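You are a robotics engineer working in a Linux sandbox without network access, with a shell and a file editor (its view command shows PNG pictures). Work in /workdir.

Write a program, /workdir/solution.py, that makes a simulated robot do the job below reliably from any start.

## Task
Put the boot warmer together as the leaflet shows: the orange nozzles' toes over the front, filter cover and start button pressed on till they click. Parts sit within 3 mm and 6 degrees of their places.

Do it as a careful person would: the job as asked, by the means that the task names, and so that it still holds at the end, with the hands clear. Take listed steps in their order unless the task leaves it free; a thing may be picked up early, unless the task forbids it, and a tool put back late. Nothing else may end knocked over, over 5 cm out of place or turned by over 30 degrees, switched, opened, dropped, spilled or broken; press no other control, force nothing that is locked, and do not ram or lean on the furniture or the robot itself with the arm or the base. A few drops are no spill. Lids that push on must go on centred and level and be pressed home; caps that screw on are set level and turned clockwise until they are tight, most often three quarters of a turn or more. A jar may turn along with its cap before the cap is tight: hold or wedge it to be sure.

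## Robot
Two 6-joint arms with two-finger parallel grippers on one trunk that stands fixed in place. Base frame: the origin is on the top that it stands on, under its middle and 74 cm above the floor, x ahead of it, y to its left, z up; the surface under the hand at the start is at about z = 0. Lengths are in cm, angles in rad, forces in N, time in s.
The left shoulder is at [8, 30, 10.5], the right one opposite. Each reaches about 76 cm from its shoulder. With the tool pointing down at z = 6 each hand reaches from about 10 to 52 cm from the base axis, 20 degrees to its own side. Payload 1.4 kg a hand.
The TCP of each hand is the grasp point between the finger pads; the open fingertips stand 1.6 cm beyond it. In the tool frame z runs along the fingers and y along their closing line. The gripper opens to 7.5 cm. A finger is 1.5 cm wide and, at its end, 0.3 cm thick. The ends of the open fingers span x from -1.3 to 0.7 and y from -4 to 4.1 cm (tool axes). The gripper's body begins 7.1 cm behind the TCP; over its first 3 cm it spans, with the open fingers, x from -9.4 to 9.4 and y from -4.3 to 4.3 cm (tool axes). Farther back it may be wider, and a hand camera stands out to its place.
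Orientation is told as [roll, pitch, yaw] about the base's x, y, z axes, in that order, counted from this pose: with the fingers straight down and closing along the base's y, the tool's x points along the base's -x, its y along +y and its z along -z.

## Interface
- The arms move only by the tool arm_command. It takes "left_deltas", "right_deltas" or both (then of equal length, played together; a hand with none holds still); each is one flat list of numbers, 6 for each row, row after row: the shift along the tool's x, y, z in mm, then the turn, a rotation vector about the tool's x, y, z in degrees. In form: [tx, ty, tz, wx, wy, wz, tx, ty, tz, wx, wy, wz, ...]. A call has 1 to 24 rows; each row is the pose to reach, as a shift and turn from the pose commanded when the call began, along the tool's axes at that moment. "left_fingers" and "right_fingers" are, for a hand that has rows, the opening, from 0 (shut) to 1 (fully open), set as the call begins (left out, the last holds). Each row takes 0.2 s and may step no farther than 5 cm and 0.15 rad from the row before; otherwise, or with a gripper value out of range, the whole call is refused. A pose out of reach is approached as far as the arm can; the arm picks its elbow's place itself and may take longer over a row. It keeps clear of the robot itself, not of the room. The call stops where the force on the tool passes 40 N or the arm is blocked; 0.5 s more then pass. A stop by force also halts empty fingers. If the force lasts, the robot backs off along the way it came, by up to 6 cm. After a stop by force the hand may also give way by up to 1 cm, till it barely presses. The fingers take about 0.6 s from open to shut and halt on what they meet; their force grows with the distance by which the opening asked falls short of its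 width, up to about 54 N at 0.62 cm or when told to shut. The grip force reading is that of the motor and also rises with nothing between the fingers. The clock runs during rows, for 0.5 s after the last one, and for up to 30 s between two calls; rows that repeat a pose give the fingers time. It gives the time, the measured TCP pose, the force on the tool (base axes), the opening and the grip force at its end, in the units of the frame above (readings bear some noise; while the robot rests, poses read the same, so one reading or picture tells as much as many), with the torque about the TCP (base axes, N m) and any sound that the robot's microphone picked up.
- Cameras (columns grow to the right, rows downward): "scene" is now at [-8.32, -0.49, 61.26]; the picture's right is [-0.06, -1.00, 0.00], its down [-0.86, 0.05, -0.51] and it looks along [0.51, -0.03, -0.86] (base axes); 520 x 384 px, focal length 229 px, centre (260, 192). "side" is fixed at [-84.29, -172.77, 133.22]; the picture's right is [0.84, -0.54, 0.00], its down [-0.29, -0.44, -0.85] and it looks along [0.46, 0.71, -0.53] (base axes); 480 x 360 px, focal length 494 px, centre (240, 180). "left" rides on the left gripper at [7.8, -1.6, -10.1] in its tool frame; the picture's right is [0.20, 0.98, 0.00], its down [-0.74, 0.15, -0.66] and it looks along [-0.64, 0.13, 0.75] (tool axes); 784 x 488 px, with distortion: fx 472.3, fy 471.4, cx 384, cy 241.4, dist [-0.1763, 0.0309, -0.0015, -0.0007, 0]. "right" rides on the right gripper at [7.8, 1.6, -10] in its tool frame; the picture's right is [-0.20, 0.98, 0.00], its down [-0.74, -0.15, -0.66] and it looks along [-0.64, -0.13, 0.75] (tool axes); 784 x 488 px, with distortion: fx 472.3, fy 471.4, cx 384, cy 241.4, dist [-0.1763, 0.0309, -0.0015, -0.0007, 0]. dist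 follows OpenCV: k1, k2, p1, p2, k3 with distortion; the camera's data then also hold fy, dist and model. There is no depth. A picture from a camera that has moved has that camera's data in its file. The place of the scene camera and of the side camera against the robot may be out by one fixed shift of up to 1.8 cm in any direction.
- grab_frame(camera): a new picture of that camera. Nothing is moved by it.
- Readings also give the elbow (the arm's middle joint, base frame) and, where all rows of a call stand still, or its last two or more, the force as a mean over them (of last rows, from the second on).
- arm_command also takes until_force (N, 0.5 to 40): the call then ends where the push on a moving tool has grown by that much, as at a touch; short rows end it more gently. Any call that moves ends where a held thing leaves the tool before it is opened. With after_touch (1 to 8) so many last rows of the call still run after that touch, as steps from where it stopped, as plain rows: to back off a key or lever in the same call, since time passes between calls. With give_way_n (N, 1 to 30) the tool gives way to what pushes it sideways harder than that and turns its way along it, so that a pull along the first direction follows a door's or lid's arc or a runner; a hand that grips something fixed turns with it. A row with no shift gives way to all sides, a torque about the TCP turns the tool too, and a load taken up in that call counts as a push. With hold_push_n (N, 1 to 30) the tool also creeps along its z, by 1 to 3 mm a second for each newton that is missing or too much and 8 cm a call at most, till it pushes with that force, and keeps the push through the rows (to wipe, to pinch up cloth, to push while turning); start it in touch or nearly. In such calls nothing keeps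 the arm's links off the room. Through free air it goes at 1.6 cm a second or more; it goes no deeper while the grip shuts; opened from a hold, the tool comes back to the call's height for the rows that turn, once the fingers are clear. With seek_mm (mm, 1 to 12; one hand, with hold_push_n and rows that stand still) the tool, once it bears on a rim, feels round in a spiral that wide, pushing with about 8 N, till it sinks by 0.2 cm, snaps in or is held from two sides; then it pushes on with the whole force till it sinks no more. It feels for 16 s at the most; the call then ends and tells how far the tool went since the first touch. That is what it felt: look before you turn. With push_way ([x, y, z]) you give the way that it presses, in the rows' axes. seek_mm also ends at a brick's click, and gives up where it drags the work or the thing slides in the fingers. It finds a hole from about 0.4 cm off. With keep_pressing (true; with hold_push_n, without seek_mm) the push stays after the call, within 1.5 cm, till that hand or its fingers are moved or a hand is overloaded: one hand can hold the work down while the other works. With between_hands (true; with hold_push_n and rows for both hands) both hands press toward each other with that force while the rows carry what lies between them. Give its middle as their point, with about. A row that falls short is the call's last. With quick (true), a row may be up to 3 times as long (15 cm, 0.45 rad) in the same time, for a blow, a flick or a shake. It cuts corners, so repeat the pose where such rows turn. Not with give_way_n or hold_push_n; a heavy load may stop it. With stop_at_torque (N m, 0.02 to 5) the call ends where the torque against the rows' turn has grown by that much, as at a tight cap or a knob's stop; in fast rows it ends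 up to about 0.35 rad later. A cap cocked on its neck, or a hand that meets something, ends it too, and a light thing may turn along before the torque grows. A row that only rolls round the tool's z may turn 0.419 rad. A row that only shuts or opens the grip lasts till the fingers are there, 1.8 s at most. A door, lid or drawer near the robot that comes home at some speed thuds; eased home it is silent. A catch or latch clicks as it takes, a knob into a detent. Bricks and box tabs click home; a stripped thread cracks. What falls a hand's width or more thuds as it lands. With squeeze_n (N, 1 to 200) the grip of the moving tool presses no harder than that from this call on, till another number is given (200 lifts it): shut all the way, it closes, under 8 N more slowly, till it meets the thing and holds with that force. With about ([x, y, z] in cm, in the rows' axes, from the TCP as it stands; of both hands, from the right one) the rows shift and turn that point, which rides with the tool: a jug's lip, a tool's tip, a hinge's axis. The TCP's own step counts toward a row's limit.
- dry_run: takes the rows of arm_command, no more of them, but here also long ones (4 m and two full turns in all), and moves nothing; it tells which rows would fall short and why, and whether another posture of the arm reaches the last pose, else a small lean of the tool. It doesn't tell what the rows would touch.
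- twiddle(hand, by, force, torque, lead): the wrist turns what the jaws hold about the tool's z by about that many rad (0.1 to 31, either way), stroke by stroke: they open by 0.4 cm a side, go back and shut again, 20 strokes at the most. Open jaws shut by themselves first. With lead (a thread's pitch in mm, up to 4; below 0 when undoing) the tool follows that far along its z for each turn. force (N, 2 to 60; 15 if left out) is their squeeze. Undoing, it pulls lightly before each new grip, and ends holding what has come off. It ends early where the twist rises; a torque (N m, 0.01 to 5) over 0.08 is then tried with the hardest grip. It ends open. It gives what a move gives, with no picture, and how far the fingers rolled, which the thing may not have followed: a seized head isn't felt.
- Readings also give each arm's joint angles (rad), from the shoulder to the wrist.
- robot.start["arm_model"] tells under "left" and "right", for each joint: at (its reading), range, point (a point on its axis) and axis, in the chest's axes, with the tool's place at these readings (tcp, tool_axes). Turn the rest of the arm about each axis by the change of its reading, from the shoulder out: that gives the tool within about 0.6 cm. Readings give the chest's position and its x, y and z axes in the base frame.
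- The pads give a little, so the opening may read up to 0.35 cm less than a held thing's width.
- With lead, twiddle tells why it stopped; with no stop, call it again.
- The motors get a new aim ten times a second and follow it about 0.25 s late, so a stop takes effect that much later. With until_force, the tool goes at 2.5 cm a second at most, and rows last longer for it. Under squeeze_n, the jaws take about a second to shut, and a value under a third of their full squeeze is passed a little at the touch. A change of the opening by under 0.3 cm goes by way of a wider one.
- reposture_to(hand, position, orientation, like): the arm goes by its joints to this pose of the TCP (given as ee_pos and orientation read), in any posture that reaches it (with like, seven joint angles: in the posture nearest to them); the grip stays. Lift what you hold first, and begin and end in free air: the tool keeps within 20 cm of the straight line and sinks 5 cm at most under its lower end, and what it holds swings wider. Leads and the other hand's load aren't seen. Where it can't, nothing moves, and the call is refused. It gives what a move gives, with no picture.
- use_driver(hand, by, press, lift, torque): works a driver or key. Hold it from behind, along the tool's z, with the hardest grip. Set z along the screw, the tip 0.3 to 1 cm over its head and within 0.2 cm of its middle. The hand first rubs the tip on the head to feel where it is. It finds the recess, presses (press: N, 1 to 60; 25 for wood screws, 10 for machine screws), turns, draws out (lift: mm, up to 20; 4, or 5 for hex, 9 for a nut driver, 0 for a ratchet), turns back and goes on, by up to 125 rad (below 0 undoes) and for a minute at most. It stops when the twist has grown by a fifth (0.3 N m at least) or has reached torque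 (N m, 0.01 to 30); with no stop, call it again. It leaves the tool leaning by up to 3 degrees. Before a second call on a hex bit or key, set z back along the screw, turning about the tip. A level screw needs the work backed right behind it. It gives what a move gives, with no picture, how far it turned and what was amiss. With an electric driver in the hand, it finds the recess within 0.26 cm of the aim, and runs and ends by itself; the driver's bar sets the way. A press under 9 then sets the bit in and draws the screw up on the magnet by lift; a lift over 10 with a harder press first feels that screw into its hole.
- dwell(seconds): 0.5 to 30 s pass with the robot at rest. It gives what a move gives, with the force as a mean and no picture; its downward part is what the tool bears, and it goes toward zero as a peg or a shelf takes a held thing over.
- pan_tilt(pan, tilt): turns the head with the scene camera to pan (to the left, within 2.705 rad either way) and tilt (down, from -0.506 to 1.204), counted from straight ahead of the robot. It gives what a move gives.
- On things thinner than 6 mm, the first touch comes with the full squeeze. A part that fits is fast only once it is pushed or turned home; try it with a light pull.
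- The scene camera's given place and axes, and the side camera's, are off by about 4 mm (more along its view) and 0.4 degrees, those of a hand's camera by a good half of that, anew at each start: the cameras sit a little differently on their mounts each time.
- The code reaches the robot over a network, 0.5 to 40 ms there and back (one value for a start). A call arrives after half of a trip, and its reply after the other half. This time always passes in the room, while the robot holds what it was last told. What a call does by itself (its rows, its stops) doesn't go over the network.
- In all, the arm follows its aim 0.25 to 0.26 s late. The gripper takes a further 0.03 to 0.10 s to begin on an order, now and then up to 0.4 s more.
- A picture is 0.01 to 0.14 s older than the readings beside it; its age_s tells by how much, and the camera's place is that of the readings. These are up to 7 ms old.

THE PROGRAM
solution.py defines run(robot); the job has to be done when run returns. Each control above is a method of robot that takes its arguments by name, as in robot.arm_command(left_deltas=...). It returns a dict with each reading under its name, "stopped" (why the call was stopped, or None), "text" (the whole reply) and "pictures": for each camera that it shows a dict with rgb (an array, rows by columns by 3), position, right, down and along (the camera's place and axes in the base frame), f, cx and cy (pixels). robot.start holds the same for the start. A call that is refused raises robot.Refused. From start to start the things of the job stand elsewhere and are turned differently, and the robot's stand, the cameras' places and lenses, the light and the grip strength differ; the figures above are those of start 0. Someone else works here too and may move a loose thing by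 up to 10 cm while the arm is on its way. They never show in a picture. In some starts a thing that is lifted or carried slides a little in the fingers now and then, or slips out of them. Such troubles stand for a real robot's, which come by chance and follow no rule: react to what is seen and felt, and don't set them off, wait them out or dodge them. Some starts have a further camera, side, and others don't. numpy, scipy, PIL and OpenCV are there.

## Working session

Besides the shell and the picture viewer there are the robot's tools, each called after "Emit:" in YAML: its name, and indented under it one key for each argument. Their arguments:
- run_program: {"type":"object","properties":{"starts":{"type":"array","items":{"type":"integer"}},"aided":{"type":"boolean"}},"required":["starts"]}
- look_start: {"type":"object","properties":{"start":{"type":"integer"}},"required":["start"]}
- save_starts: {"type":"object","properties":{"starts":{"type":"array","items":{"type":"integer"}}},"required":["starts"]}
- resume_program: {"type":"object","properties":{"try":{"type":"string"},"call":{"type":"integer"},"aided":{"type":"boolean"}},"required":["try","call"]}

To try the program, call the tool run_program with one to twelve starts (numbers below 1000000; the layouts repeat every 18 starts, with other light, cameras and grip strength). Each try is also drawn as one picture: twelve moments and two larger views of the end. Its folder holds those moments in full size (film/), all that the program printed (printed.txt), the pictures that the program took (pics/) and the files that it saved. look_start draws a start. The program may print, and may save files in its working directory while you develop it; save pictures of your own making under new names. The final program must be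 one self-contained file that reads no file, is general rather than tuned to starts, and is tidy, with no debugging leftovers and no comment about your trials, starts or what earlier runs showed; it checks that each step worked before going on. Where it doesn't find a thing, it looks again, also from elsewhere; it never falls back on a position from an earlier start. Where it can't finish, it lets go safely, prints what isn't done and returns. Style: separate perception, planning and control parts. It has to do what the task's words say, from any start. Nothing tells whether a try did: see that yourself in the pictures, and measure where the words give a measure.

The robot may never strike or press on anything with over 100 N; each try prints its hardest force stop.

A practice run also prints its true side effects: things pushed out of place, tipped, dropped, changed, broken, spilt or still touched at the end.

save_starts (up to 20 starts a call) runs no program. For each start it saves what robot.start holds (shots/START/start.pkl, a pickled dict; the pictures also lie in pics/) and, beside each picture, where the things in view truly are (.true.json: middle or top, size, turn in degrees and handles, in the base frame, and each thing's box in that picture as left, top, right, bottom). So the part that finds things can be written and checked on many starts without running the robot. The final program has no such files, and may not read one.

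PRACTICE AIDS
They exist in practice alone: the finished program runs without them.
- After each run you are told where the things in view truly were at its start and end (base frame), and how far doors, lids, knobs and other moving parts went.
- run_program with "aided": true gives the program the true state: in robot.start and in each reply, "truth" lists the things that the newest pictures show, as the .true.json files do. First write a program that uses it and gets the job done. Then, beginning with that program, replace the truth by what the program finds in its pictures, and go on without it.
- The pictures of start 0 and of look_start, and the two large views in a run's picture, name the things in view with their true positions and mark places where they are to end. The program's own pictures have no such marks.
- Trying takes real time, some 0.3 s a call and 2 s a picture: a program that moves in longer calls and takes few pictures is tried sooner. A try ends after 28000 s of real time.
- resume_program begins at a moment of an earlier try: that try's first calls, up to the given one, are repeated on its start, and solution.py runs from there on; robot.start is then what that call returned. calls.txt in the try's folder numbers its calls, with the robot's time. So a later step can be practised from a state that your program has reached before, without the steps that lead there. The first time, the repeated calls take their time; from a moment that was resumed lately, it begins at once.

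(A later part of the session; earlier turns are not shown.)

```bash
cd /workdir && sed -n 471,900p src/30_perception.py
```

```text
    def explore(self, shape, placed, samples, covariance, blur):
        """Cross-entropy search for the twist that lays the outline on edges."""
        _, normals, lengths = self.trace(shape, placed, samples)
        chosen = self.random.choice(len(samples), min(len(samples), 220), replace=False, p=lengths / lengths.sum())
        points, normals = shape.points[samples[chosen]], normals[chosen]
        covariance = covariance + 1e-9 * np.eye(6)
        prior, mean, scatter = np.linalg.inv(covariance), np.zeros(6), covariance
        for step in [b for b in (8.0, 5.0, 3.0) if b < blur] + [2.0, 1.2]:
            twists = self.random.multivariate_normal(mean, scatter, 1500 if blur > 8 else 600, method="eigh")
            twists[0] = mean
            pixels = self.picture.project(carry(placed @ from_twist(twists), points))
            scores = self.picture.edginess(pixels, normals, step).mean(1) - 0.003 * (twists @ prior * twists).sum(1)
            best = twists[np.argsort(-scores)[:len(twists) // 22]]
            mean, scatter = best[:len(best) // 3].mean(0), 1.2 * np.cov(best.T) + 1e-4 * covariance
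        return mean

    def fit(self, shape, expected, covariance, screens):
        """Fits a shape, expected at a pose in the camera's frame, to the edges; None if it is out of view."""
        placed = expected
        samples, shown = self.outline(shape, placed, screens)
        if len(samples) < 12:
            return None
        rates = self.pixel_rates(shape, placed, samples, self.trace(shape, placed, samples)[1])
        doubt = np.sqrt(np.percentile((rates @ covariance * rates).sum(1), 80))
        if doubt > 1.8:
            placed = expected @ from_twist(self.explore(shape, placed, samples, covariance, doubt))
        for number, sigma in enumerate((2.5, 2.0, 1.5, 1.2, 1.2)):
            if number in (0, 2):
                samples, shown = self.outline(shape, placed, screens)
                if len(samples) < 12:
                    return None
            pixels, normals, lengths = self.trace(shape, placed, samples)
            offsets, contrast = self.picture.nearest_edges(pixels, normals, shape.shade[samples], sigma)
            lengths = np.minimum(lengths / 8, 1)
            weights = edge_weight(offsets, contrast, sigma) * lengths / 1.2 ** 2
            rates = self.pixel_rates(shape, placed, samples, normals)
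            information, pull = rates.T @ (rates * weights[:, None]), rates.T @ (offsets * weights)
            twist = to_twist(inverse(expected) @ placed)
            step = np.linalg.solve(np.eye(6) + covariance @ information, covariance @ pull - twist)
            placed, pull = placed @ from_twist(step), pull - information @ step
        on_edge = contrast ** 4 / (contrast ** 4 + 0.014 ** 4) / (1 + (offsets / 1.1) ** 4)
        return Match(placed, information, pull, float(on_edge @ lengths / lengths.sum()), shown)

    def likeness(self, colour, pixels, fallen=False, shaded=False):
        """How well these pixels suit a colour given against the table's, from 0 to 1.

        What has fallen catches more light; what may be in the hand's shadow can be much darker.
        """
        if self.colours is None:
            logs = np.log(cv2.GaussianBlur(self.picture.rgb, (0, 0), 0.8) + 8)
            colours = np.dstack([logs[..., 0] - logs[..., 1], logs[..., 2] - logs[..., 1], logs.mean(2)])
            self.colours = colours - self.table_colour(colours)
        scatter = np.array([0.09, 0.09, 0.36 + 0.14 * fallen]) + np.array([0.2, 0.2, 0.25]) * norm(np.array(colour[:2]))
        offsets = self.colours[self.picture.cells(pixels)] - colour - 0.2 * fallen * UP
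        offsets[..., 2] -= np.clip(offsets[..., 2], -0.7 * shaded, 0)
        return np.exp(-0.5 * norm(offsets / scatter) ** 2)

    def table_colour(self, colours):
        points = carry(inverse(self.camera.pose()), box(np.arange(5, 52), np.arange(-45, 46), [0]))
        shown = self.in_view(points, self.screens(None))
        seen = colours[self.picture.cells(self.picture.project(points[shown]))] if shown.sum() > 30 else colours.reshape(-1, 3)
        low, high = np.percentile(seen[:, 2], (50, 90))
        return np.median(seen[(seen[:, 2] >= low) & (seen[:, 2] <= high)], 0)

    def colour_match(self, kind, placed, screens, shaded=False):
        """How well the colour within the outline suits a kind; None if too little of it is in view."""
        shape = kind.shape
        inner = carry(placed, shape.middle + 0.7 * (shape.skin - shape.middle))
        shown, fallen = self.in_view(inner, screens), lean_of(self.camera.pose() @ placed) > 0.5
        if shown.mean() < 0.25:
            return None
        return self.likeness(kind.colour, self.picture.project(inner[shown]), fallen, shaded).mean()

    def coarseness(self, placed):
        """Size of a pixel at a pose in the camera's frame."""
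        return norm(placed[:3, 3]) / self.picture.focal[0]

    def on_table(self, kind, placed, screens):
        """Whether what surrounds a thing at this pose in the room has the table's colour."""
        x, y, _ = carry(placed, kind.shape.middle)
        around = carry(inverse(self.camera.pose()), ring(kind.shape.radius + 1.5, 0, x, y))
        shown = self.in_view(around, screens)
        return shown.sum() < 8 or np.percentile(self.likeness((0, 0, -0.2), self.picture.project(around[shown])), 70) > 0.3

    @staticmethod
    def grid_step(kind):
        return float(np.clip(kind.shape.radius / 7, 0.5, 1.3))

    def guesses(self, kind, rest, spots, count):
        """The likeliest poses of a kind that rests in that way on one of the spots."""
        shape, view, step = kind.shape, inverse(self.camera.pose()), self.grid_step(kind)
        middles = carry(view, spots + carry(rest, shape.middle))
        around = self.picture.project(middles[:, None] + 0.3 * shape.radius * ring(1, 0, corners=6) @ view[:3, :3].T)
        colour = self.likeness(kind.colour, around, lean_of(rest) > 0.5).mean(1)
        keep = np.nonzero(self.in_view(middles, self.screens(None)) & (colour > 0.12))[0]
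        upright_round = kind.symmetry == 0 and abs(rest[2, 2]) > 0.99
        yaws = np.arange(0, 2 * np.pi / max(kind.symmetry * (rest[2, 2] > 0.99), 1), 1.3 * step / shape.radius)
        yaws = np.zeros(1) if upright_round else yaws
        keep = keep[np.argsort(-colour[keep])[:60000 // len(yaws)]]
        if len(keep) == 0:
            return []
        blur = float(np.clip(np.round(0.4 * step * self.picture.focal[0] / np.median(middles[keep, 2])), 1.2, 8.0))
        poses = pose(position=spots[keep])[:, None] @ turn("z", yaws) @ rest
        scores = np.array([self.template_scores(shape, view @ poses[:, i], blur) for i in range(len(yaws))]).T
        scores += 0.15 * colour[keep, None]
        guesses = []
        while len(guesses) < count and scores.max() > 0:
            spot, yaw = np.unravel_index(np.argmax(scores), scores.shape)
            guesses.append(poses[spot, yaw])
            near = norm(spots[keep] - spots[keep[spot]]) < max(1.5, 0.25 * shape.radius)
            scores[np.ix_(near, np.cos(yaws - yaws[yaw]) > 0.7)] = 0
        return guesses

    def template_scores(self, shape, poses, blur):
        ways = unit(inverse(poses)[:, :3, 3] - shape.middle)
        sectors = np.round(np.c_[np.arctan2(ways[:, 1], ways[:, 0]), np.arcsin(ways[:, 2])] / (10 * DEG)).astype(int)
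        codes = sectors[:, 0] * 100 + sectors[:, 1]
        _, first, which = np.unique(codes, return_index=True, return_inverse=True)
        samples = np.array([shape.template(*sectors[i]) for i in first])[which]
        axes = np.swapaxes(poses[:, :3, :3], 1, 2)
        pixels, normals, _ = self.picture.trace(shape.points[samples] @ axes + poses[:, None, :3, 3], shape.steps[samples] @ axes)
        return self.picture.edginess(pixels, normals, blur).mean(1)

    def rate(self, kind, guess, slack, screens):
        """Fits a kind near a pose in the room, with a slack along the room's axes; returns the merit and the match."""
        slack = reframe(slack, pose(guess[:3, :3].T, kind.shape.middle))
        match = self.fit(kind.shape, inverse(self.camera.pose()) @ guess, slack, screens)
        colour = self.colour_match(kind, match.pose, screens) if match else None
        if colour is None:
            return 0.0, None
        by_shape = np.clip(1 - 2.2 * self.coarseness(match.pose), 0.45, 0.8)
        dbg.candidate(kind, guess, match, colour, match.support * min(1, by_shape + colour) * min(1, 0.3 + match.shown))  #dbg
        return match.support * min(1, by_shape + colour) * min(1, 0.3 + match.shown), match

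    def find_on_table(self, kind, rests):
        """Candidates for a kind that rests on the table in one of these ways."""
        finds, screens, step = [], self.screens(None), self.grid_step(kind)
        spots = box(*(np.arange(*span, step) for span in TABLE), [0])
        slack = spreads(step * np.array([0.8, 0.8, 0.24]), (0.4, 0.4, 75 * step / kind.shape.radius))
        for rest in rests:
            for guess in self.guesses(kind, rest, spots, 4 + 3 * kind.count):
                merit, match = self.rate(kind, guess, slack, screens)
                if match and self.on_table(kind, guess, screens):
                    found = self.camera.pose() @ match.pose
                    level = turn("z", yaw_of(found @ inverse(guess))) @ guess
                    level[:2, 3] = found[:2, 3]
                    finds.append(Find(kind, merit, level, match))
        return finds

    def find_on_base(self, kind, seats):
        """Candidates for a kind that has fallen on the base, against it or into one of the seats.

        With so many poses to choose from, a chance match is likelier, so their merit is marked down.
        """
        base, screens, step = self.world.base, self.screens(None), self.grid_step(kind)
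        spots = box(np.arange(-19, 19, step), np.arange(-13, 13, step), [0])
        spots[:, 2] = np.where((np.abs(spots) < BASE.shape.high + 1).all(1), DECK + 0.8, 0.5)
        slack = spreads((0.7, 0.7, 1.2), (10, 10, 75 * step / kind.shape.radius))
        rated = [self.rate(kind, guess, slack, screens) for rest in kind.rests(propped=True)
                 for guess in self.guesses(kind, rest, carry(base.pose(), spots), 3)]
        rated += [self.rate(kind, base.pose() @ seat @ shift(z=height), share * slack, screens)
                  for seat in seats for height, share in ((0, 0.02), (1, 0.3), (2, 1.0))]
        placed = [(merit, self.camera.pose() @ match.pose, match) for merit, match in rated if match]
        return [Find(kind, merit - 0.03 - 0.02 * lean_of(found), found, match, base) for merit, found, match in placed]


class World:
    """What is known of the room: the arms, the cameras and the things."""

    GOOD_SUPPORT, FAIR_SUPPORT, POOR_SUPPORT = 0.72, 0.55, 0.42
    GOOD_MERIT, FAIR_MERIT = 0.68, 0.45

    def __init__(self, start):
        self.estimator = Filter()
        self.hands = [Hand(name, start, self.estimator) for name in ("left", "right")]
        self.scene_camera = SceneCamera(self.estimator)
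        self.plates = [Plate(hand) for hand in self.hands]
        self.bodies = []
        self.steps = leaflet_steps()
        self.slots = [slot for step in self.steps for slot in step]
        self.phantoms = []  # kind and place of what a close look did not bear out

    def other(self, hand):
        return self.hands[1 - self.hands.index(hand)]

    def all_of(self, kind):
        return [body for body in self.bodies if body.kind is kind]

    @property
    def base(self):
        return self.all_of(BASE)[0]

    def on_base(self):
        return [body for body in self.bodies if isinstance(body.parent, Body)]

    def adrift(self, kind):
        """The things of a kind that are lost, and neither held nor taken to be on their seats."""
        return [body for body in self.all_of(kind) if body.lost and not body.seated and body.parent not in self.hands]

    def doubted(self):
        """The things that are due for a close look, those that have just turned up first."""
        return sorted((body for body in self.bodies if body.doubted), key=lambda body: body.lost)

    def missing(self):
        """The kinds of which not all are accounted for."""
        return [kind for kind in KINDS if len(self.all_of(kind)) - len(self.adrift(kind)) < kind.count]

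    def give_up(self, body):
        """Takes it that a close look has not borne a body out."""
        body.lost = True
        self.phantoms.append((body.kind, body.middle()))

    def disproofs(self, kind, point):
        """How often a close look has not found that kind at a point."""
        return sum(what is kind and norm(spot - point) < 1.5 for what, spot in self.phantoms)

    def sight(self, camera, data):
        picture = Picture(data)
        camera.take(picture)
        return Sight(picture, camera, self)

    def match(self, sight, thing, extra=0.0):
        covariance = self.estimator.uncertainty(thing, sight.camera) + extra + self.floor(sight, thing)
        return sight.fit(thing.shape, inverse(sight.camera.pose()) @ thing.pose(), covariance, sight.screens(thing))

    def floor(self, sight, thing):
        """What a picture cannot tell of a thing's pose, however clear its edges."""
        eye = inverse(thing.pose()) @ sight.camera.pose()
        ray = thing.shape.middle - eye[:3, 3]
        floor = spreads(0.01 + 0.15 * norm(ray) / sight.picture.focal[0], 0.1)
        floor[:3, :3] += np.outer(ray, ray) * (0.012 / thing.shape.radius) ** 2
        return floor

    def fuse(self, sight, thing, match):
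        self.estimator.fuse(thing, sight.camera, match, self.floor(sight, thing))

    def refresh(self, sight, subject=None):
        """Refines all that a picture shows, the biggest first; tells whether it shows the subject."""
        eye = sight.camera.pose()[:3, 3]
        bodies = sorted((body for body in self.bodies if body.kind is not LEAFLET),
                        key=lambda body: -body.shape.radius / norm(body.middle() - eye))
        if sight.camera is not self.scene_camera and not self.bears_out(sight, bodies):
            dbg.log("DOUBT", sight.camera.name)  #dbg
            sight.camera.parent.doubt()
        seen = [body for body in bodies if self.track(sight, body, body is subject)]
        self.drop_doubles()
        return subject in seen and not subject.lost

    def drop_doubles(self):
        """Where two bodies have been fitted to one thing, one that lies loose is in truth elsewhere."""
        for first, second in itertools.permutations(self.bodies, 2):
            if first.kind is second.kind and second.parent is None and not first.lost:
                second.lost |= norm(first.middle() - second.middle()) < 2.5

    def bears_out(self, sight, bodies):
        """Whether a picture agrees with the things on the table; if not, its camera is not where it seems."""
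        votes = []
        for body in bodies:
            match = self.match(sight, body) if body.parent is None and not body.lost else None
            if match and match.shown > 0.4:
                votes.append(match.support > 0.65)
            if votes.count(True) == 2 or votes.count(False) == 2:
                break
        return votes.count(False) < 2

    def track(self, sight, body, closely):
        """Refines a body's pose and tells whether it was seen; it may have moved a little, or be lost."""
        match, slack = self.match(sight, body), None
        if match is None or isinstance(body.parent, Body) and body.parent.lost:
            return False
        clear_view = match.shown > (0.15 if closely else 0.4)
        if clear_view and (closely or not body.seated):
            match, slack = self.rematch(sight, body, match, (0.9, 0.7) if closely else (0.75, 0.6))
        dbg.tracked(sight, body, match, slack)  #dbg
        if match.support < (self.GOOD_SUPPORT if body.lost else self.FAIR_SUPPORT):
            body.lost |= clear_view and (closely or match.support < self.POOR_SUPPORT)
            return False
        if body.lost and not (clear_view and self.can_be(sight, body, match)):
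            return False
        if slack is not None:
            body.loosen(slack)
            body.seated = False
        at_rest = body.parent is None and slack is None and not body.lost and body.kind is not BASE
        if not (at_rest and sight.camera is self.scene_camera):  # the same view would only repeat its errors
            self.fuse(sight, body, match)
        body.lost = False
        return True

    def rematch(self, sight, body, match, enough):
        """A clearly better match, near or farther off, with the slack that it takes; else the given one."""
        taken, expected = None, carry(match.pose, body.shape.skin)
        for slack, support in zip((body.slack(), 9 * body.slack()), enough):
            other = self.match(sight, body, slack) if match.support < support else None
            if other is None or other.support < max(match.support + 0.08, 0.65) or other.shown < 0.6 * match.shown:
                continue
            aside = norm(np.cross(unit(expected), carry(other.pose, body.shape.skin))).max()
            if aside > 0.35 if body.seated else self.can_be(sight, body, other):
                match, taken = other, slack
        return match, taken

    def can_be(self, sight, body, match):
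        """Whether a match of a loose body has its colour and a place that is free for it."""
        if body.seated or body.parent in self.hands:
            return True
        colour = sight.colour_match(body.kind, match.pose, sight.screens(body), sight.camera is not self.scene_camera)
        placed = sight.camera.pose() @ match.pose
        return (colour is None or colour > 0.08) and self.has_room(sight, body.kind, placed, body, body.parent is not None)

    def hear(self, hand, sound):
        """A snap latches the part that is nearest to the hand, and a pop undoes that."""
        parts = self.all_of(BUTTON) + self.all_of(COVER)
        for word in re.findall("snap|click|pop", sound) if parts else []:
            min(parts, key=lambda part: norm(part.middle() - hand.pose()[:3, 3])).latched = word != "pop"

    def see_robot(self, sight):
        """Learns how a camera sits from the parts of the robot that it sees."""
        for part in self.plates if sight.camera is self.scene_camera else sight.camera.parent.fingers():
            match = self.match(sight, part)
            dbg.tracked(sight, part, match)  #dbg
            if match and match.support > self.FAIR_SUPPORT:
                self.estimator.fuse(part, sight.camera, match, spreads(0.06, 0.6))

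    def has_room(self, sight, kind, placed, itself=None, on_base=False):
        """Whether a thing can be at this pose: not in another or in line with it, in the robot or behind the leaflet.

        The head's camera is not believed where a close look has found nothing.
        """
        skin, middle, eye = carry(placed, kind.shape.skin), carry(placed, kind.shape.middle), sight.camera.pose()[:3, 3]
        if sight.camera is self.scene_camera and self.disproofs(kind, middle):
            return False
        balls = np.vstack([POLE_BALLS[:1]] + [hand.foot() for hand in self.hands])
        if (norm(skin[:, None] - balls[:, :3]) < balls[:, 3] - 2).any():
            return False
        for leaflet in self.all_of(LEAFLET):
            x, y, z = carry(inverse(leaflet.pose()), skin).T
            if ((x > 0.5 + z) & (np.abs(y) < leaflet.shape.high[1])).any():
                return False
        others = [body for body in self.bodies if body.located and body.kind is not LEAFLET
                  and (itself is None or itself not in (body, body.parent))]
        if any(body.kind is kind and norm(np.cross(unit(middle - eye), body.middle() - eye)) < 1.5 for body in others):
            return False
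        cores = [(body.shape, carry(inverse(body.pose()), (skin + middle) / 2)) for body in others]
        if on_base:
            return all(shape.distance(core).mean() > -0.6 for shape, core in cores)
        return all(shape.box_distance(core).min() > 0 for shape, core in cores)

    def admits(self, sight, find):
        return find.kind in self.missing() and self.has_room(sight, find.kind, find.pose, on_base=find.base is not None)

    def discover(self, sight, caution=0.45):
        """Looks through a picture for what is missing, and returns the doubtful finds.

        What was seen before may have fallen over, or on the base. The coarser a find's pixels,
        the more caution asks of it.
        """
        for kinds in ([BASE], [LEAFLET, PAN], KINDS[3:], KINDS[2:]):
            finds = []
            for kind in filter(kinds.__contains__, self.missing()):
                finds += sight.find_on_table(kind, kind.rests() if self.adrift(kind) else kind.rests()[:1])
                if kind.grips and self.adrift(kind) and self.base.located and sight.camera is not self.scene_camera:
                    finds += sight.find_on_base(kind, [slot.seat for slot in self.slots if slot.kind is kind and not slot.part])
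            for find in sorted(finds, key=lambda find: -find.merit):
                coarseness = sight.coarseness(find.match.pose) * min(1, 6 / find.kind.shape.radius)
                enough = self.GOOD_MERIT + caution * coarseness + 0.05 * self.disproofs(find.kind, find.middle())
                if find.merit > enough and self.admits(sight, find):
                    self.adopt(sight, find)
        return [find for find in finds if find.merit > self.FAIR_MERIT and self.admits(sight, find)]

    def adopt(self, sight, find):
        if self.adrift(find.kind):
            body = min(self.adrift(find.kind), key=lambda body: norm(body.middle() - find.middle()))
            body.doubted = find.base is not None or lean_of(find.pose) > 0.1
        else:
            body = Body(find.kind, self.estimator)
            self.bodies.append(body)
        body.set_down(find.pose, 3.0, 10)
        if find.base:
            body.attach(find.base, inverse(find.base.pose()) @ find.pose, spreads(3.0, 10))
        self.fuse(sight, body, find.match)
        doubt = sight.coarseness(find.match.pose) + 2 * (1 - find.match.support * find.match.shown)
        body.loosen(body.slack() if find.base else body.sliding(doubt, 20 * doubt / find.kind.shape.radius))


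class SearchMap:
    """Where on the table or on the base the missing things are likeliest to be."""

    def __init__(self, world, overview):
        self.spots = box(np.arange(0, 64, 2.5), np.arange(-66, 67, 2.5), [1.5])
        self.chance = np.where(overview.shows(self.spots), 0.1, 1.0)
        adrift = [body for kind in KINDS for body in world.adrift(kind)]
        for body in world.bodies:
            local = carry(inverse(body.pose()), self.spots)
            if body in adrift:
                self.chance += 3 * self.around(body.middle(), 9)
            elif body.kind is LEAFLET:
                self.chance[(local[:, 0] > 0) & (np.abs(local[:, 1]) < body.shape.high[1])] = 0
            elif body.kind is BASE:
                deck = body.shape.box_distance(local) < 0.5
                self.spots[deck, 2] = DECK + 2.5
                self.chance[deck] = (self.chance[deck] + 1) * bool(adrift)

    def around(self, point, radius):
        return np.exp(-0.5 * (norm((self.spots - point)[:, :2]) / radius) ** 2)

    def note(self, finds, weight):
        """Raises the chances at doubtful finds."""
        for find in finds:
            self.chance = np.maximum(self.chance, weight * find.merit ** 3 * self.around(find.middle(), 2.5))

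    def best_spot(self):
        spot = self.spots[np.argmax(np.exp(-0.5 * (cdist(self.spots, self.spots) / 7) ** 2) @ self.chance)]
        self.chance[norm(self.spots - spot) < 9] *= 0.2
        return spot

    def rule_out(self, sight):
        self.chance[sight.shows(self.spots) & (norm(self.spots - sight.camera.pose()[:3, 3]) < 50)] *= 0.1
```

```bash
cd /workdir && cat src/60_job.py
```

```text
class Job:
    """Puts the parts together, one move a round; each round begins with a check of the whole scene."""

    MOST_ROUNDS, MOST_VIEWS, MOST_TRIES, MOST_IMPASSES = 70, 16, 6, 2
    UNSEEN_HEIGHT = 8.5

    def __init__(self, robot):
        self.robot = robot
        self.world = World(robot.start)
        self.planner = Planner(self.world)
        self.arms = {hand: Arm(robot, hand, self.planner) for hand in self.world.hands}
        self.steps, self.slots = self.world.steps, self.world.slots
        self.transfer = None   # the move of the part that a hand holds
        self.attempts = []     # hand, body and grasp (None for a press) of what was tried and has not worked
        self.uncalibrated, self.sought, self.impasses = list(self.world.hands), None, 0
        dbg.start(self)  #dbg

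    def aversion(self, hand, body, grasp):
        """Extra cost of what resembles a failed attempt."""
        failed = [tried for by, what, tried in self.attempts if by is hand and what is body and (tried is None) == (grasp is None)]
        return sum(0.7 + (grasp is not None and np.allclose(tried.tool, grasp.tool, atol=0.25)) for tried in failed)

    # Looking

    def look(self, camera, subject=None):
        """Takes a picture and refines what it shows; also tells whether that includes the subject."""
        reply = self.robot.grab_frame(camera=camera.name)
        dbg.frame(reply)  #dbg
        sight = self.world.sight(camera, reply["pictures"][camera.name])
        seen = self.world.refresh(sight, subject)
        dbg.looked(self, sight)  #dbg
        if subject and subject.lost:
            self.world.give_up(subject)
            self.world.discover(sight)
        return sight, seen

    def visit(self, target, distance, subject=None, side=0.0):
        """Looks at a point with the nearer free hand that can; returns its sight, or None."""
        hands = [hand for hand in self.world.hands if not hand.held]
        for hand in sorted(hands, key=lambda hand: norm(target - hand.kinematics.origin)):
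            if not self.world.other(hand).held:
                self.arms[self.world.other(hand)].park()
            q = self.planner.viewpoint(hand, target, distance, subject, side, margin=6.0)
            if q is not None:
                self.arms[hand].travel(q, FULL_OPENING)
                return self.look(hand.camera, subject)[0]
        return None

    def search(self, overview, finds):
        """Looks from elsewhere for what is missing: where it last was, then wherever it may be hidden.

        What turns up after it was lost gets a second look from another side.
        """
        chances = SearchMap(self.world, overview)
        chances.note(finds, 60)
        for kind in KINDS:
            for body in self.world.adrift(kind):
                body.doubted = True
        for side in np.resize([0, 40, -40], self.MOST_VIEWS) * DEG:
            subject = next(iter(self.world.doubted()), None)
            if subject:
                subject.doubted = False
            elif not self.world.missing():
                break
            sight = self.visit(subject.middle() if subject else chances.best_spot(), 30 if subject else 34, subject, side)
            if sight is not None:
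                finds = self.world.discover(sight)
                chances.rule_out(sight)
                chances.note(finds, 30)
                dbg.found(self)  #dbg

    def calibrate(self, arm):
        """Learns an arm's errors from a few views of the base."""
        for distance, side, tilt in ((34, 0, 30), (26, 45, 20), (26, -45, 40)):
            q = self.planner.viewpoint(arm.hand, self.world.base.middle(), distance, self.world.base, side * DEG, tilt * DEG, 5.0)
            if q is not None:
                arm.travel(q)
                sight, _ = self.look(arm.hand.camera)
                self.world.see_robot(sight)
                self.world.discover(sight)
        arm.park()

    def sits(self, body, slot, above=0.0):
        aside, height, angle = self.planner.misfit(body, slot)
        dbg.log(f"  misfit {body.kind.name} {aside:.2f} {height:.2f} {angle / DEG:.1f}") if aside < 3 and (above or aside > 0.2 or abs(height) > 0.3 or angle > 2 * DEG) else None  #dbg
        return not body.lost and aside < 0.45 and height < 0.5 + above and angle < 4 * DEG

    def check_slots(self):
        """Finds out which slots are filled; a part that seems not to sit gets a closer look."""
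        for slot in reversed(self.slots):
            body = slot.part
            if body in self.world.on_base() and not self.sits(body, slot):
                body.pin(self.world.base, slot.seat)
                if not any(above.below is slot and above.part for above in self.slots):
                    self.visit(body.middle(), 22, body)
            slot.part = next((other for other in self.world.on_base() if other.kind is slot.kind and self.sits(other, slot)), None)
            if slot.part and not slot.part.seated:
                slot.part.pin(self.world.base, slot.seat)
            if body and body is not slot.part:
                body.seated = body.latched = False
                raise Setback(f"the {slot.kind.name} is not in its place")

    def check_grip(self):
        """Finds out whether the part that was being carried is still in the fingers."""
        arm, body = self.arms[self.transfer.hand], self.transfer.body
        arm.grip(0)
        if arm.hand.opening < 1.0:
            print(f"The {body.kind.name} has fallen.")
            body.set_down(shift(*body.middle()[:2]) @ body.kind.rests()[0], 3.0, 30)
            body.lost = True
            arm.hand.held = self.transfer = None

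    def review(self):
        """Gets the empty hands out of the way and brings all that is known up to date."""
        if self.transfer:
            self.check_grip()
        for arm in self.arms.values():
            arm.back_off() if arm.hand.held else arm.park()
        sight, _ = self.look(self.world.scene_camera)
        if not self.world.bodies:
            self.world.see_robot(sight)
        finds = self.world.discover(sight)
        dbg.found(self)  #dbg
        try:
            self.planner.floor = self.UNSEEN_HEIGHT if self.world.missing() else 0.0
            while self.uncalibrated and BASE not in self.world.missing() and not self.transfer:
                self.calibrate(self.arms[self.uncalibrated.pop()])
            if self.world.doubted() or self.world.missing() not in ([], self.sought):
                self.search(sight, finds)
                self.world.discover(sight, caution=0.0)
        finally:
            self.planner.floor = 0.0
        self.sought = self.world.missing()
        if BASE in self.sought or self.uncalibrated and not self.transfer:
            self.sought = None
            raise Setback("the base was not to be seen")
        self.check_slots()
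        for arm in self.arms.values():
            if not arm.hand.held:
                arm.park()

    # Handling

    def pick(self, transfer):
        """Takes hold of a part and lifts it."""
        arm, hand, body, grasp = self.arms[transfer.hand], transfer.hand, transfer.body, transfer.grasp
        planned = transfer.pick_pose()
        arm.travel(arm.joints_for(planned @ shift(z=-STANDOFF)), grasp.wide)
        seen = False
        for back in (2.5, 0.0):
            body.loosen(0.05 * body.slack())
            seen |= self.look(hand.camera, body)[1]
            if not seen and back == 0:
                self.world.give_up(body)
            if body.lost:
                if self.aversion(hand, body, grasp) > 2:
                    hand.doubt()
                    self.uncalibrated.append(hand)
                raise Setback(f"the {body.kind.name} is not where it was")
            if norm(to_twist(inverse(planned) @ transfer.pick_pose()) * np.repeat([1, 8], 3)) > 2.0:
                raise Setback(f"the {body.kind.name} has moved")
            arm.glide(transfer.pick_pose() @ shift(z=-back))
        arm.settle(transfer.pick_pose(), 0.13)
        arm.expect(transfer.pick_pose(), 0.7)
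        slip = to_twist(inverse(hand.pose()) @ transfer.pick_pose()) * [1, 0, 1, 0, 1, 0]
        arm.grip(0)
        if not -0.5 < hand.opening - grasp.width < 0.3:
            arm.grip(grasp.wide)
            body.loosen(body.slack())
            raise Setback(f"the fingers did not close on the {body.kind.name} as they should")
        local = from_twist(slip) @ inverse(grasp.tool)
        body.attach(hand, local, reframe(spreads((0.3, 0.1, 0.3), (1.5, 3, 1.5)), inverse(local)))
        body.seated = body.latched = False
        hand.held, self.transfer = body, transfer
        for slot in self.slots:
            slot.part = None if slot.part is body else slot.part
        arm.glide(shift(z=LIFT) @ hand.pose())
        dbg.fault(self, "lift", transfer)  #dbg
        body.loosen(0.1 * body.slack())
        if not self.look(hand.camera, body)[1] and body.lost:
            raise Setback(f"the {body.kind.name} has not come up with the fingers")

    def let_go(self, transfer):
        self.arms[transfer.hand].grip(transfer.grasp.loose)
        transfer.hand.held = self.transfer = None

    def withdraw(self, transfer):
        """Draws the open fingers back from a part and looks at it."""
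        transfer.body.loosen(0.05 * transfer.body.slack())
        self.arms[transfer.hand].glide(transfer.hand.pose() @ shift(z=-STANDOFF))
        return self.look(transfer.hand.camera, transfer.body)[1]

    def set_down(self, transfer):
        """Puts the held part on the table."""
        arm, hand, body = self.arms[transfer.hand], transfer.hand, transfer.body
        arm.travel(arm.joints_for(shift(z=LIFT) @ transfer.goal @ inverse(body.local)))
        self.look(hand.camera, body)
        for height in (1.0, 0.3, -0.15):
            arm.glide(shift(z=height) @ transfer.goal @ inverse(body.local), 0.6)
        self.let_go(transfer)
        body.set_down(transfer.goal, 0.4, 3)
        self.withdraw(transfer)

    def watch(self, transfer, cameras):
        """Measures how the held part stands to the base."""
        transfer.body.loosen(0.1 * transfer.body.slack())
        self.world.base.loosen(self.world.base.sliding(0.05, 0.2))
        for camera in cameras:
            self.look(camera, transfer.body if camera is transfer.hand.camera else None)
        if transfer.body.lost or self.world.base.lost:
            raise Setback(f"the {(transfer.body if transfer.body.lost else self.world.base).kind.name} is not where it should be")

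    def second_camera(self, transfer):
        """Brings the free hand to where it sees the held part from the side; else the head's camera has to do."""
        hand = self.world.other(transfer.hand)
        q = self.planner.cross_view(hand, transfer.body)
        if q is None:
            return self.world.scene_camera
        self.arms[hand].travel(q, FULL_OPENING)
        return hand.camera

    def insert(self, transfer):
        """Lines the held part up with its slot and lowers it; where it catches, lifts it and tries again."""
        arm, hand, body, slot = self.arms[transfer.hand], transfer.hand, transfer.body, transfer.slot
        facing = turn("z", yaw_of(inverse(self.planner.seat(slot)) @ transfer.goal))

        def tool_at(height):
            return shift(z=height) @ self.planner.seat(slot) @ facing @ inverse(body.local)

        def sinks_to(height):
            for _ in range(2):
                arm.glide(tool_at(height), 0.35, tolerance=3.0)
                if self.planner.misfit(body, slot)[1] < height + 0.4:
                    return True
            return False

        hover, cameras = slot.depth + slot.hurdle + HOVER, [hand.camera]
        arm.travel(arm.joints_for(tool_at(hover)))
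        dbg.fault(self, "hover", transfer)  #dbg
        for attempt in range(self.MOST_TRIES):
            if len(cameras) == 1 and (slot.clicks or attempt):
                cameras.append(self.second_camera(transfer))
            self.watch(transfer, cameras)
            self.check_room(transfer, tool_at(hover if attempt == 0 else slot.depth + 1), tool_at(slot.drop + 0.6))
            if attempt == 0:
                arm.settle(tool_at(hover - 1), 0.5, tries=2)
            arm.glide(tool_at(slot.depth + 0.5))
            self.watch(transfer, cameras)
            arm.settle(tool_at(slot.depth + 0.4), 0.15, body.local[:3, 3])
            if sinks_to(slot.depth - 0.75):
                if slot.depth - 0.75 > slot.drop:
                    sinks_to(slot.drop - 0.1)
                self.watch(transfer, cameras)
                if self.sits(body, slot, slot.drop + 0.3):
                    return
            arm.relax()
            arm.settle(shift(z=slot.depth + 1 - self.planner.misfit(body, slot)[1]) @ hand.pose(), 0.25, tries=2)
        raise Setback(f"the {body.kind.name} does not go in")

    def check_room(self, transfer, start, end):
        """Makes sure that the hand is where it was meant to be and has a free way between two poses."""
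        hand = transfer.hand
        q = np.array([self.arms[hand].joints_for(tool) for tool in between(start, end, np.linspace(0, 1, 4))])
        if norm(start[:3, 3] - hand.pose()[:3, 3]) > 3.0 or self.planner.clearance(hand, q, hand.opening).min() < -0.1:
            raise Setback(f"the {transfer.body.kind.name} or its place has shifted")

    def put_in(self, transfer):
        """Puts the held part into its slot and checks that it stays there."""
        body, slot = transfer.body, transfer.slot
        self.insert(transfer)
        self.let_go(transfer)
        body.pin(self.world.base, slot.seat)
        slot.part = body
        self.world.base.loosen(self.world.base.sliding(0.2, 0.7))
        self.withdraw(transfer)
        if not self.sits(body, slot):
            raise Setback(f"the {body.kind.name} seems not to have stayed in its place")

    def press(self, body, hand, tool):
        """Presses a part home with the shut fingers, harder and harder until it clicks."""
        arm = self.arms[hand]
        self.attempts.append((hand, body, None))
        arm.travel(arm.joints_for(shift(z=LIFT) @ body.pose() @ tool), FULL_OPENING)
        before = body.middle()
        if not self.look(hand.camera, body)[1] and body.lost or norm(body.middle() - before) > 1.5:
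            raise Setback(f"the {body.kind.name} is not where it was")
        arm.grip(0)
        arm.glide(shift(z=0.8) @ body.pose() @ tool)
        arm.settle(shift(z=0.6) @ body.pose() @ tool, 0.2, FINGER_TIP[1])
        arm.glide(shift(z=-0.3) @ body.pose() @ tool, 0.35)
        for force in range(8, 33, 6):
            if not body.latched:
                arm.push(force, FINGER_TIP[1])
        arm.relax()
        arm.glide(shift(z=LIFT) @ hand.pose())
        self.world.base.loosen(self.world.base.sliding(0.2, 0.7))
        if not body.latched:
            raise Setback(f"the {body.kind.name} has not clicked")

    # Deciding

    def open_slots(self):
        """What is left of the first step that is not done."""
        return next(filter(None, ([slot for slot in step if not slot.done] for step in self.steps)), [])

    def choose(self, slots, loose):
        """The next move toward filling the slots with loose parts; what lies astray on the base is taken first."""
        strays = [body for body in loose if body.parent is self.world.base]
        if strays:
            loose = [max(strays, key=lambda body: body.middle()[2])]
        slots = [slot for slot in slots if any(body.kind is slot.kind for body in loose)]
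        if slots:
            slot = self.planner.hardest_slot(slots, loose)
            loose = [body for body in loose if body.kind is slot.kind]
            transfer = self.planner.transfer(loose, slot, self.aversion)
        elif strays:
            transfer = self.planner.detour(loose[0], 1.4, 10, None, self.aversion)
        else:
            raise Impasse("a part is not to be found")
        if transfer is None or not np.isfinite(transfer.cost):
            transfer = next(filter(None, (self.planner.make_room(body, self.aversion) for body in loose)), None)
        if transfer is None:
            raise Impasse(f"there is no way to take the {loose[0].kind.name} to its place")
        return transfer

    def advance(self, slots):
        """Makes one move toward finishing the slots."""
        unlatched = [slot for slot in slots if slot.part]
        if self.transfer:
            hand, body = self.transfer.hand, self.transfer.body
            hopeful = not body.lost and self.aversion(hand, body, self.transfer.grasp) < 2
            transfer = self.planner.onward(self.transfer, [slot for slot in slots if hopeful and not slot.part])
            if transfer is None:
                raise Impasse(f"there is no place for the {body.kind.name}")
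        elif unlatched:
            body = unlatched[0].part
            presses = sum(what is body and grasp is None for _, what, grasp in self.attempts)
            if presses % 3 < 2 and (plan := self.planner.press_pose(body, self.aversion)):
                return self.press(body, *plan)
            self.attempts.append((None, body, None))
            transfer = self.choose(unlatched[:1], [body])
        else:
            seated = [slot.part for slot in self.slots]
            transfer = self.choose(slots, [body for body in self.world.bodies
                                           if body.kind.grips and body.located and body not in seated])
        dbg.transfer(transfer)  #dbg
        self.attempts.append((transfer.hand, transfer.body, transfer.grasp))
        if not self.transfer:
            self.pick(transfer)
        self.transfer = transfer
        self.put_in(transfer) if transfer.slot else self.set_down(transfer)
        self.attempts.pop()

    def reconsider(self, impasse):
        """Doubts the poses of the parts that are due, and has them sought anew, before giving up."""
        self.impasses += 1
        if self.impasses > self.MOST_IMPASSES:
            raise impasse
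        for body in self.world.bodies:
            if not body.seated and any(slot.kind is body.kind for slot in self.open_slots()):
                self.world.give_up(body)
        self.sought = None

    def assemble(self):
        for arm in self.arms.values():
            arm.rise()
        self.go_on()

    def go_on(self):
        for _ in range(self.MOST_ROUNDS):
            dbg.checkpoint(self)  #dbg
            try:
                self.review()
                if not self.open_slots() and not self.transfer:
                    return
                self.advance(self.open_slots())
            except (Setback, self.robot.Refused) as setback:
                print(f"Setback: {setback}.")
                dbg.log("SETBACK", setback)  #dbg
            except Impasse as impasse:
                dbg.log("IMPASSE", impasse)  #dbg
                self.reconsider(impasse)
        raise Impasse("there were too many setbacks")

    def finish(self):
        """Sets down what is still held, takes the hands away and tells what is not done."""
        for _ in range(3):
            try:
                if self.transfer and (transfer := self.planner.onward(self.transfer, [])):
                    self.set_down(transfer)
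                for arm in self.arms.values():
                    if not arm.hand.held:
                        arm.park()
                break
            except (Setback, self.robot.Refused) as setback:
                print(f"Setback: {setback}.")
        left = [slot.kind.name for slot in self.slots if not slot.done]
        print("Not done: " + ", ".join(left) + "." if left else "The boot warmer is put together.")


def run(robot):
    if dbg.experiment(robot, globals()): return  #dbg
    job = Job(robot)
    try:
        job.assemble()
    except (Impasse, Setback, robot.Refused) as reason:
        print(f"Cannot go on: {reason}.")
    finally:
        job.finish()
```

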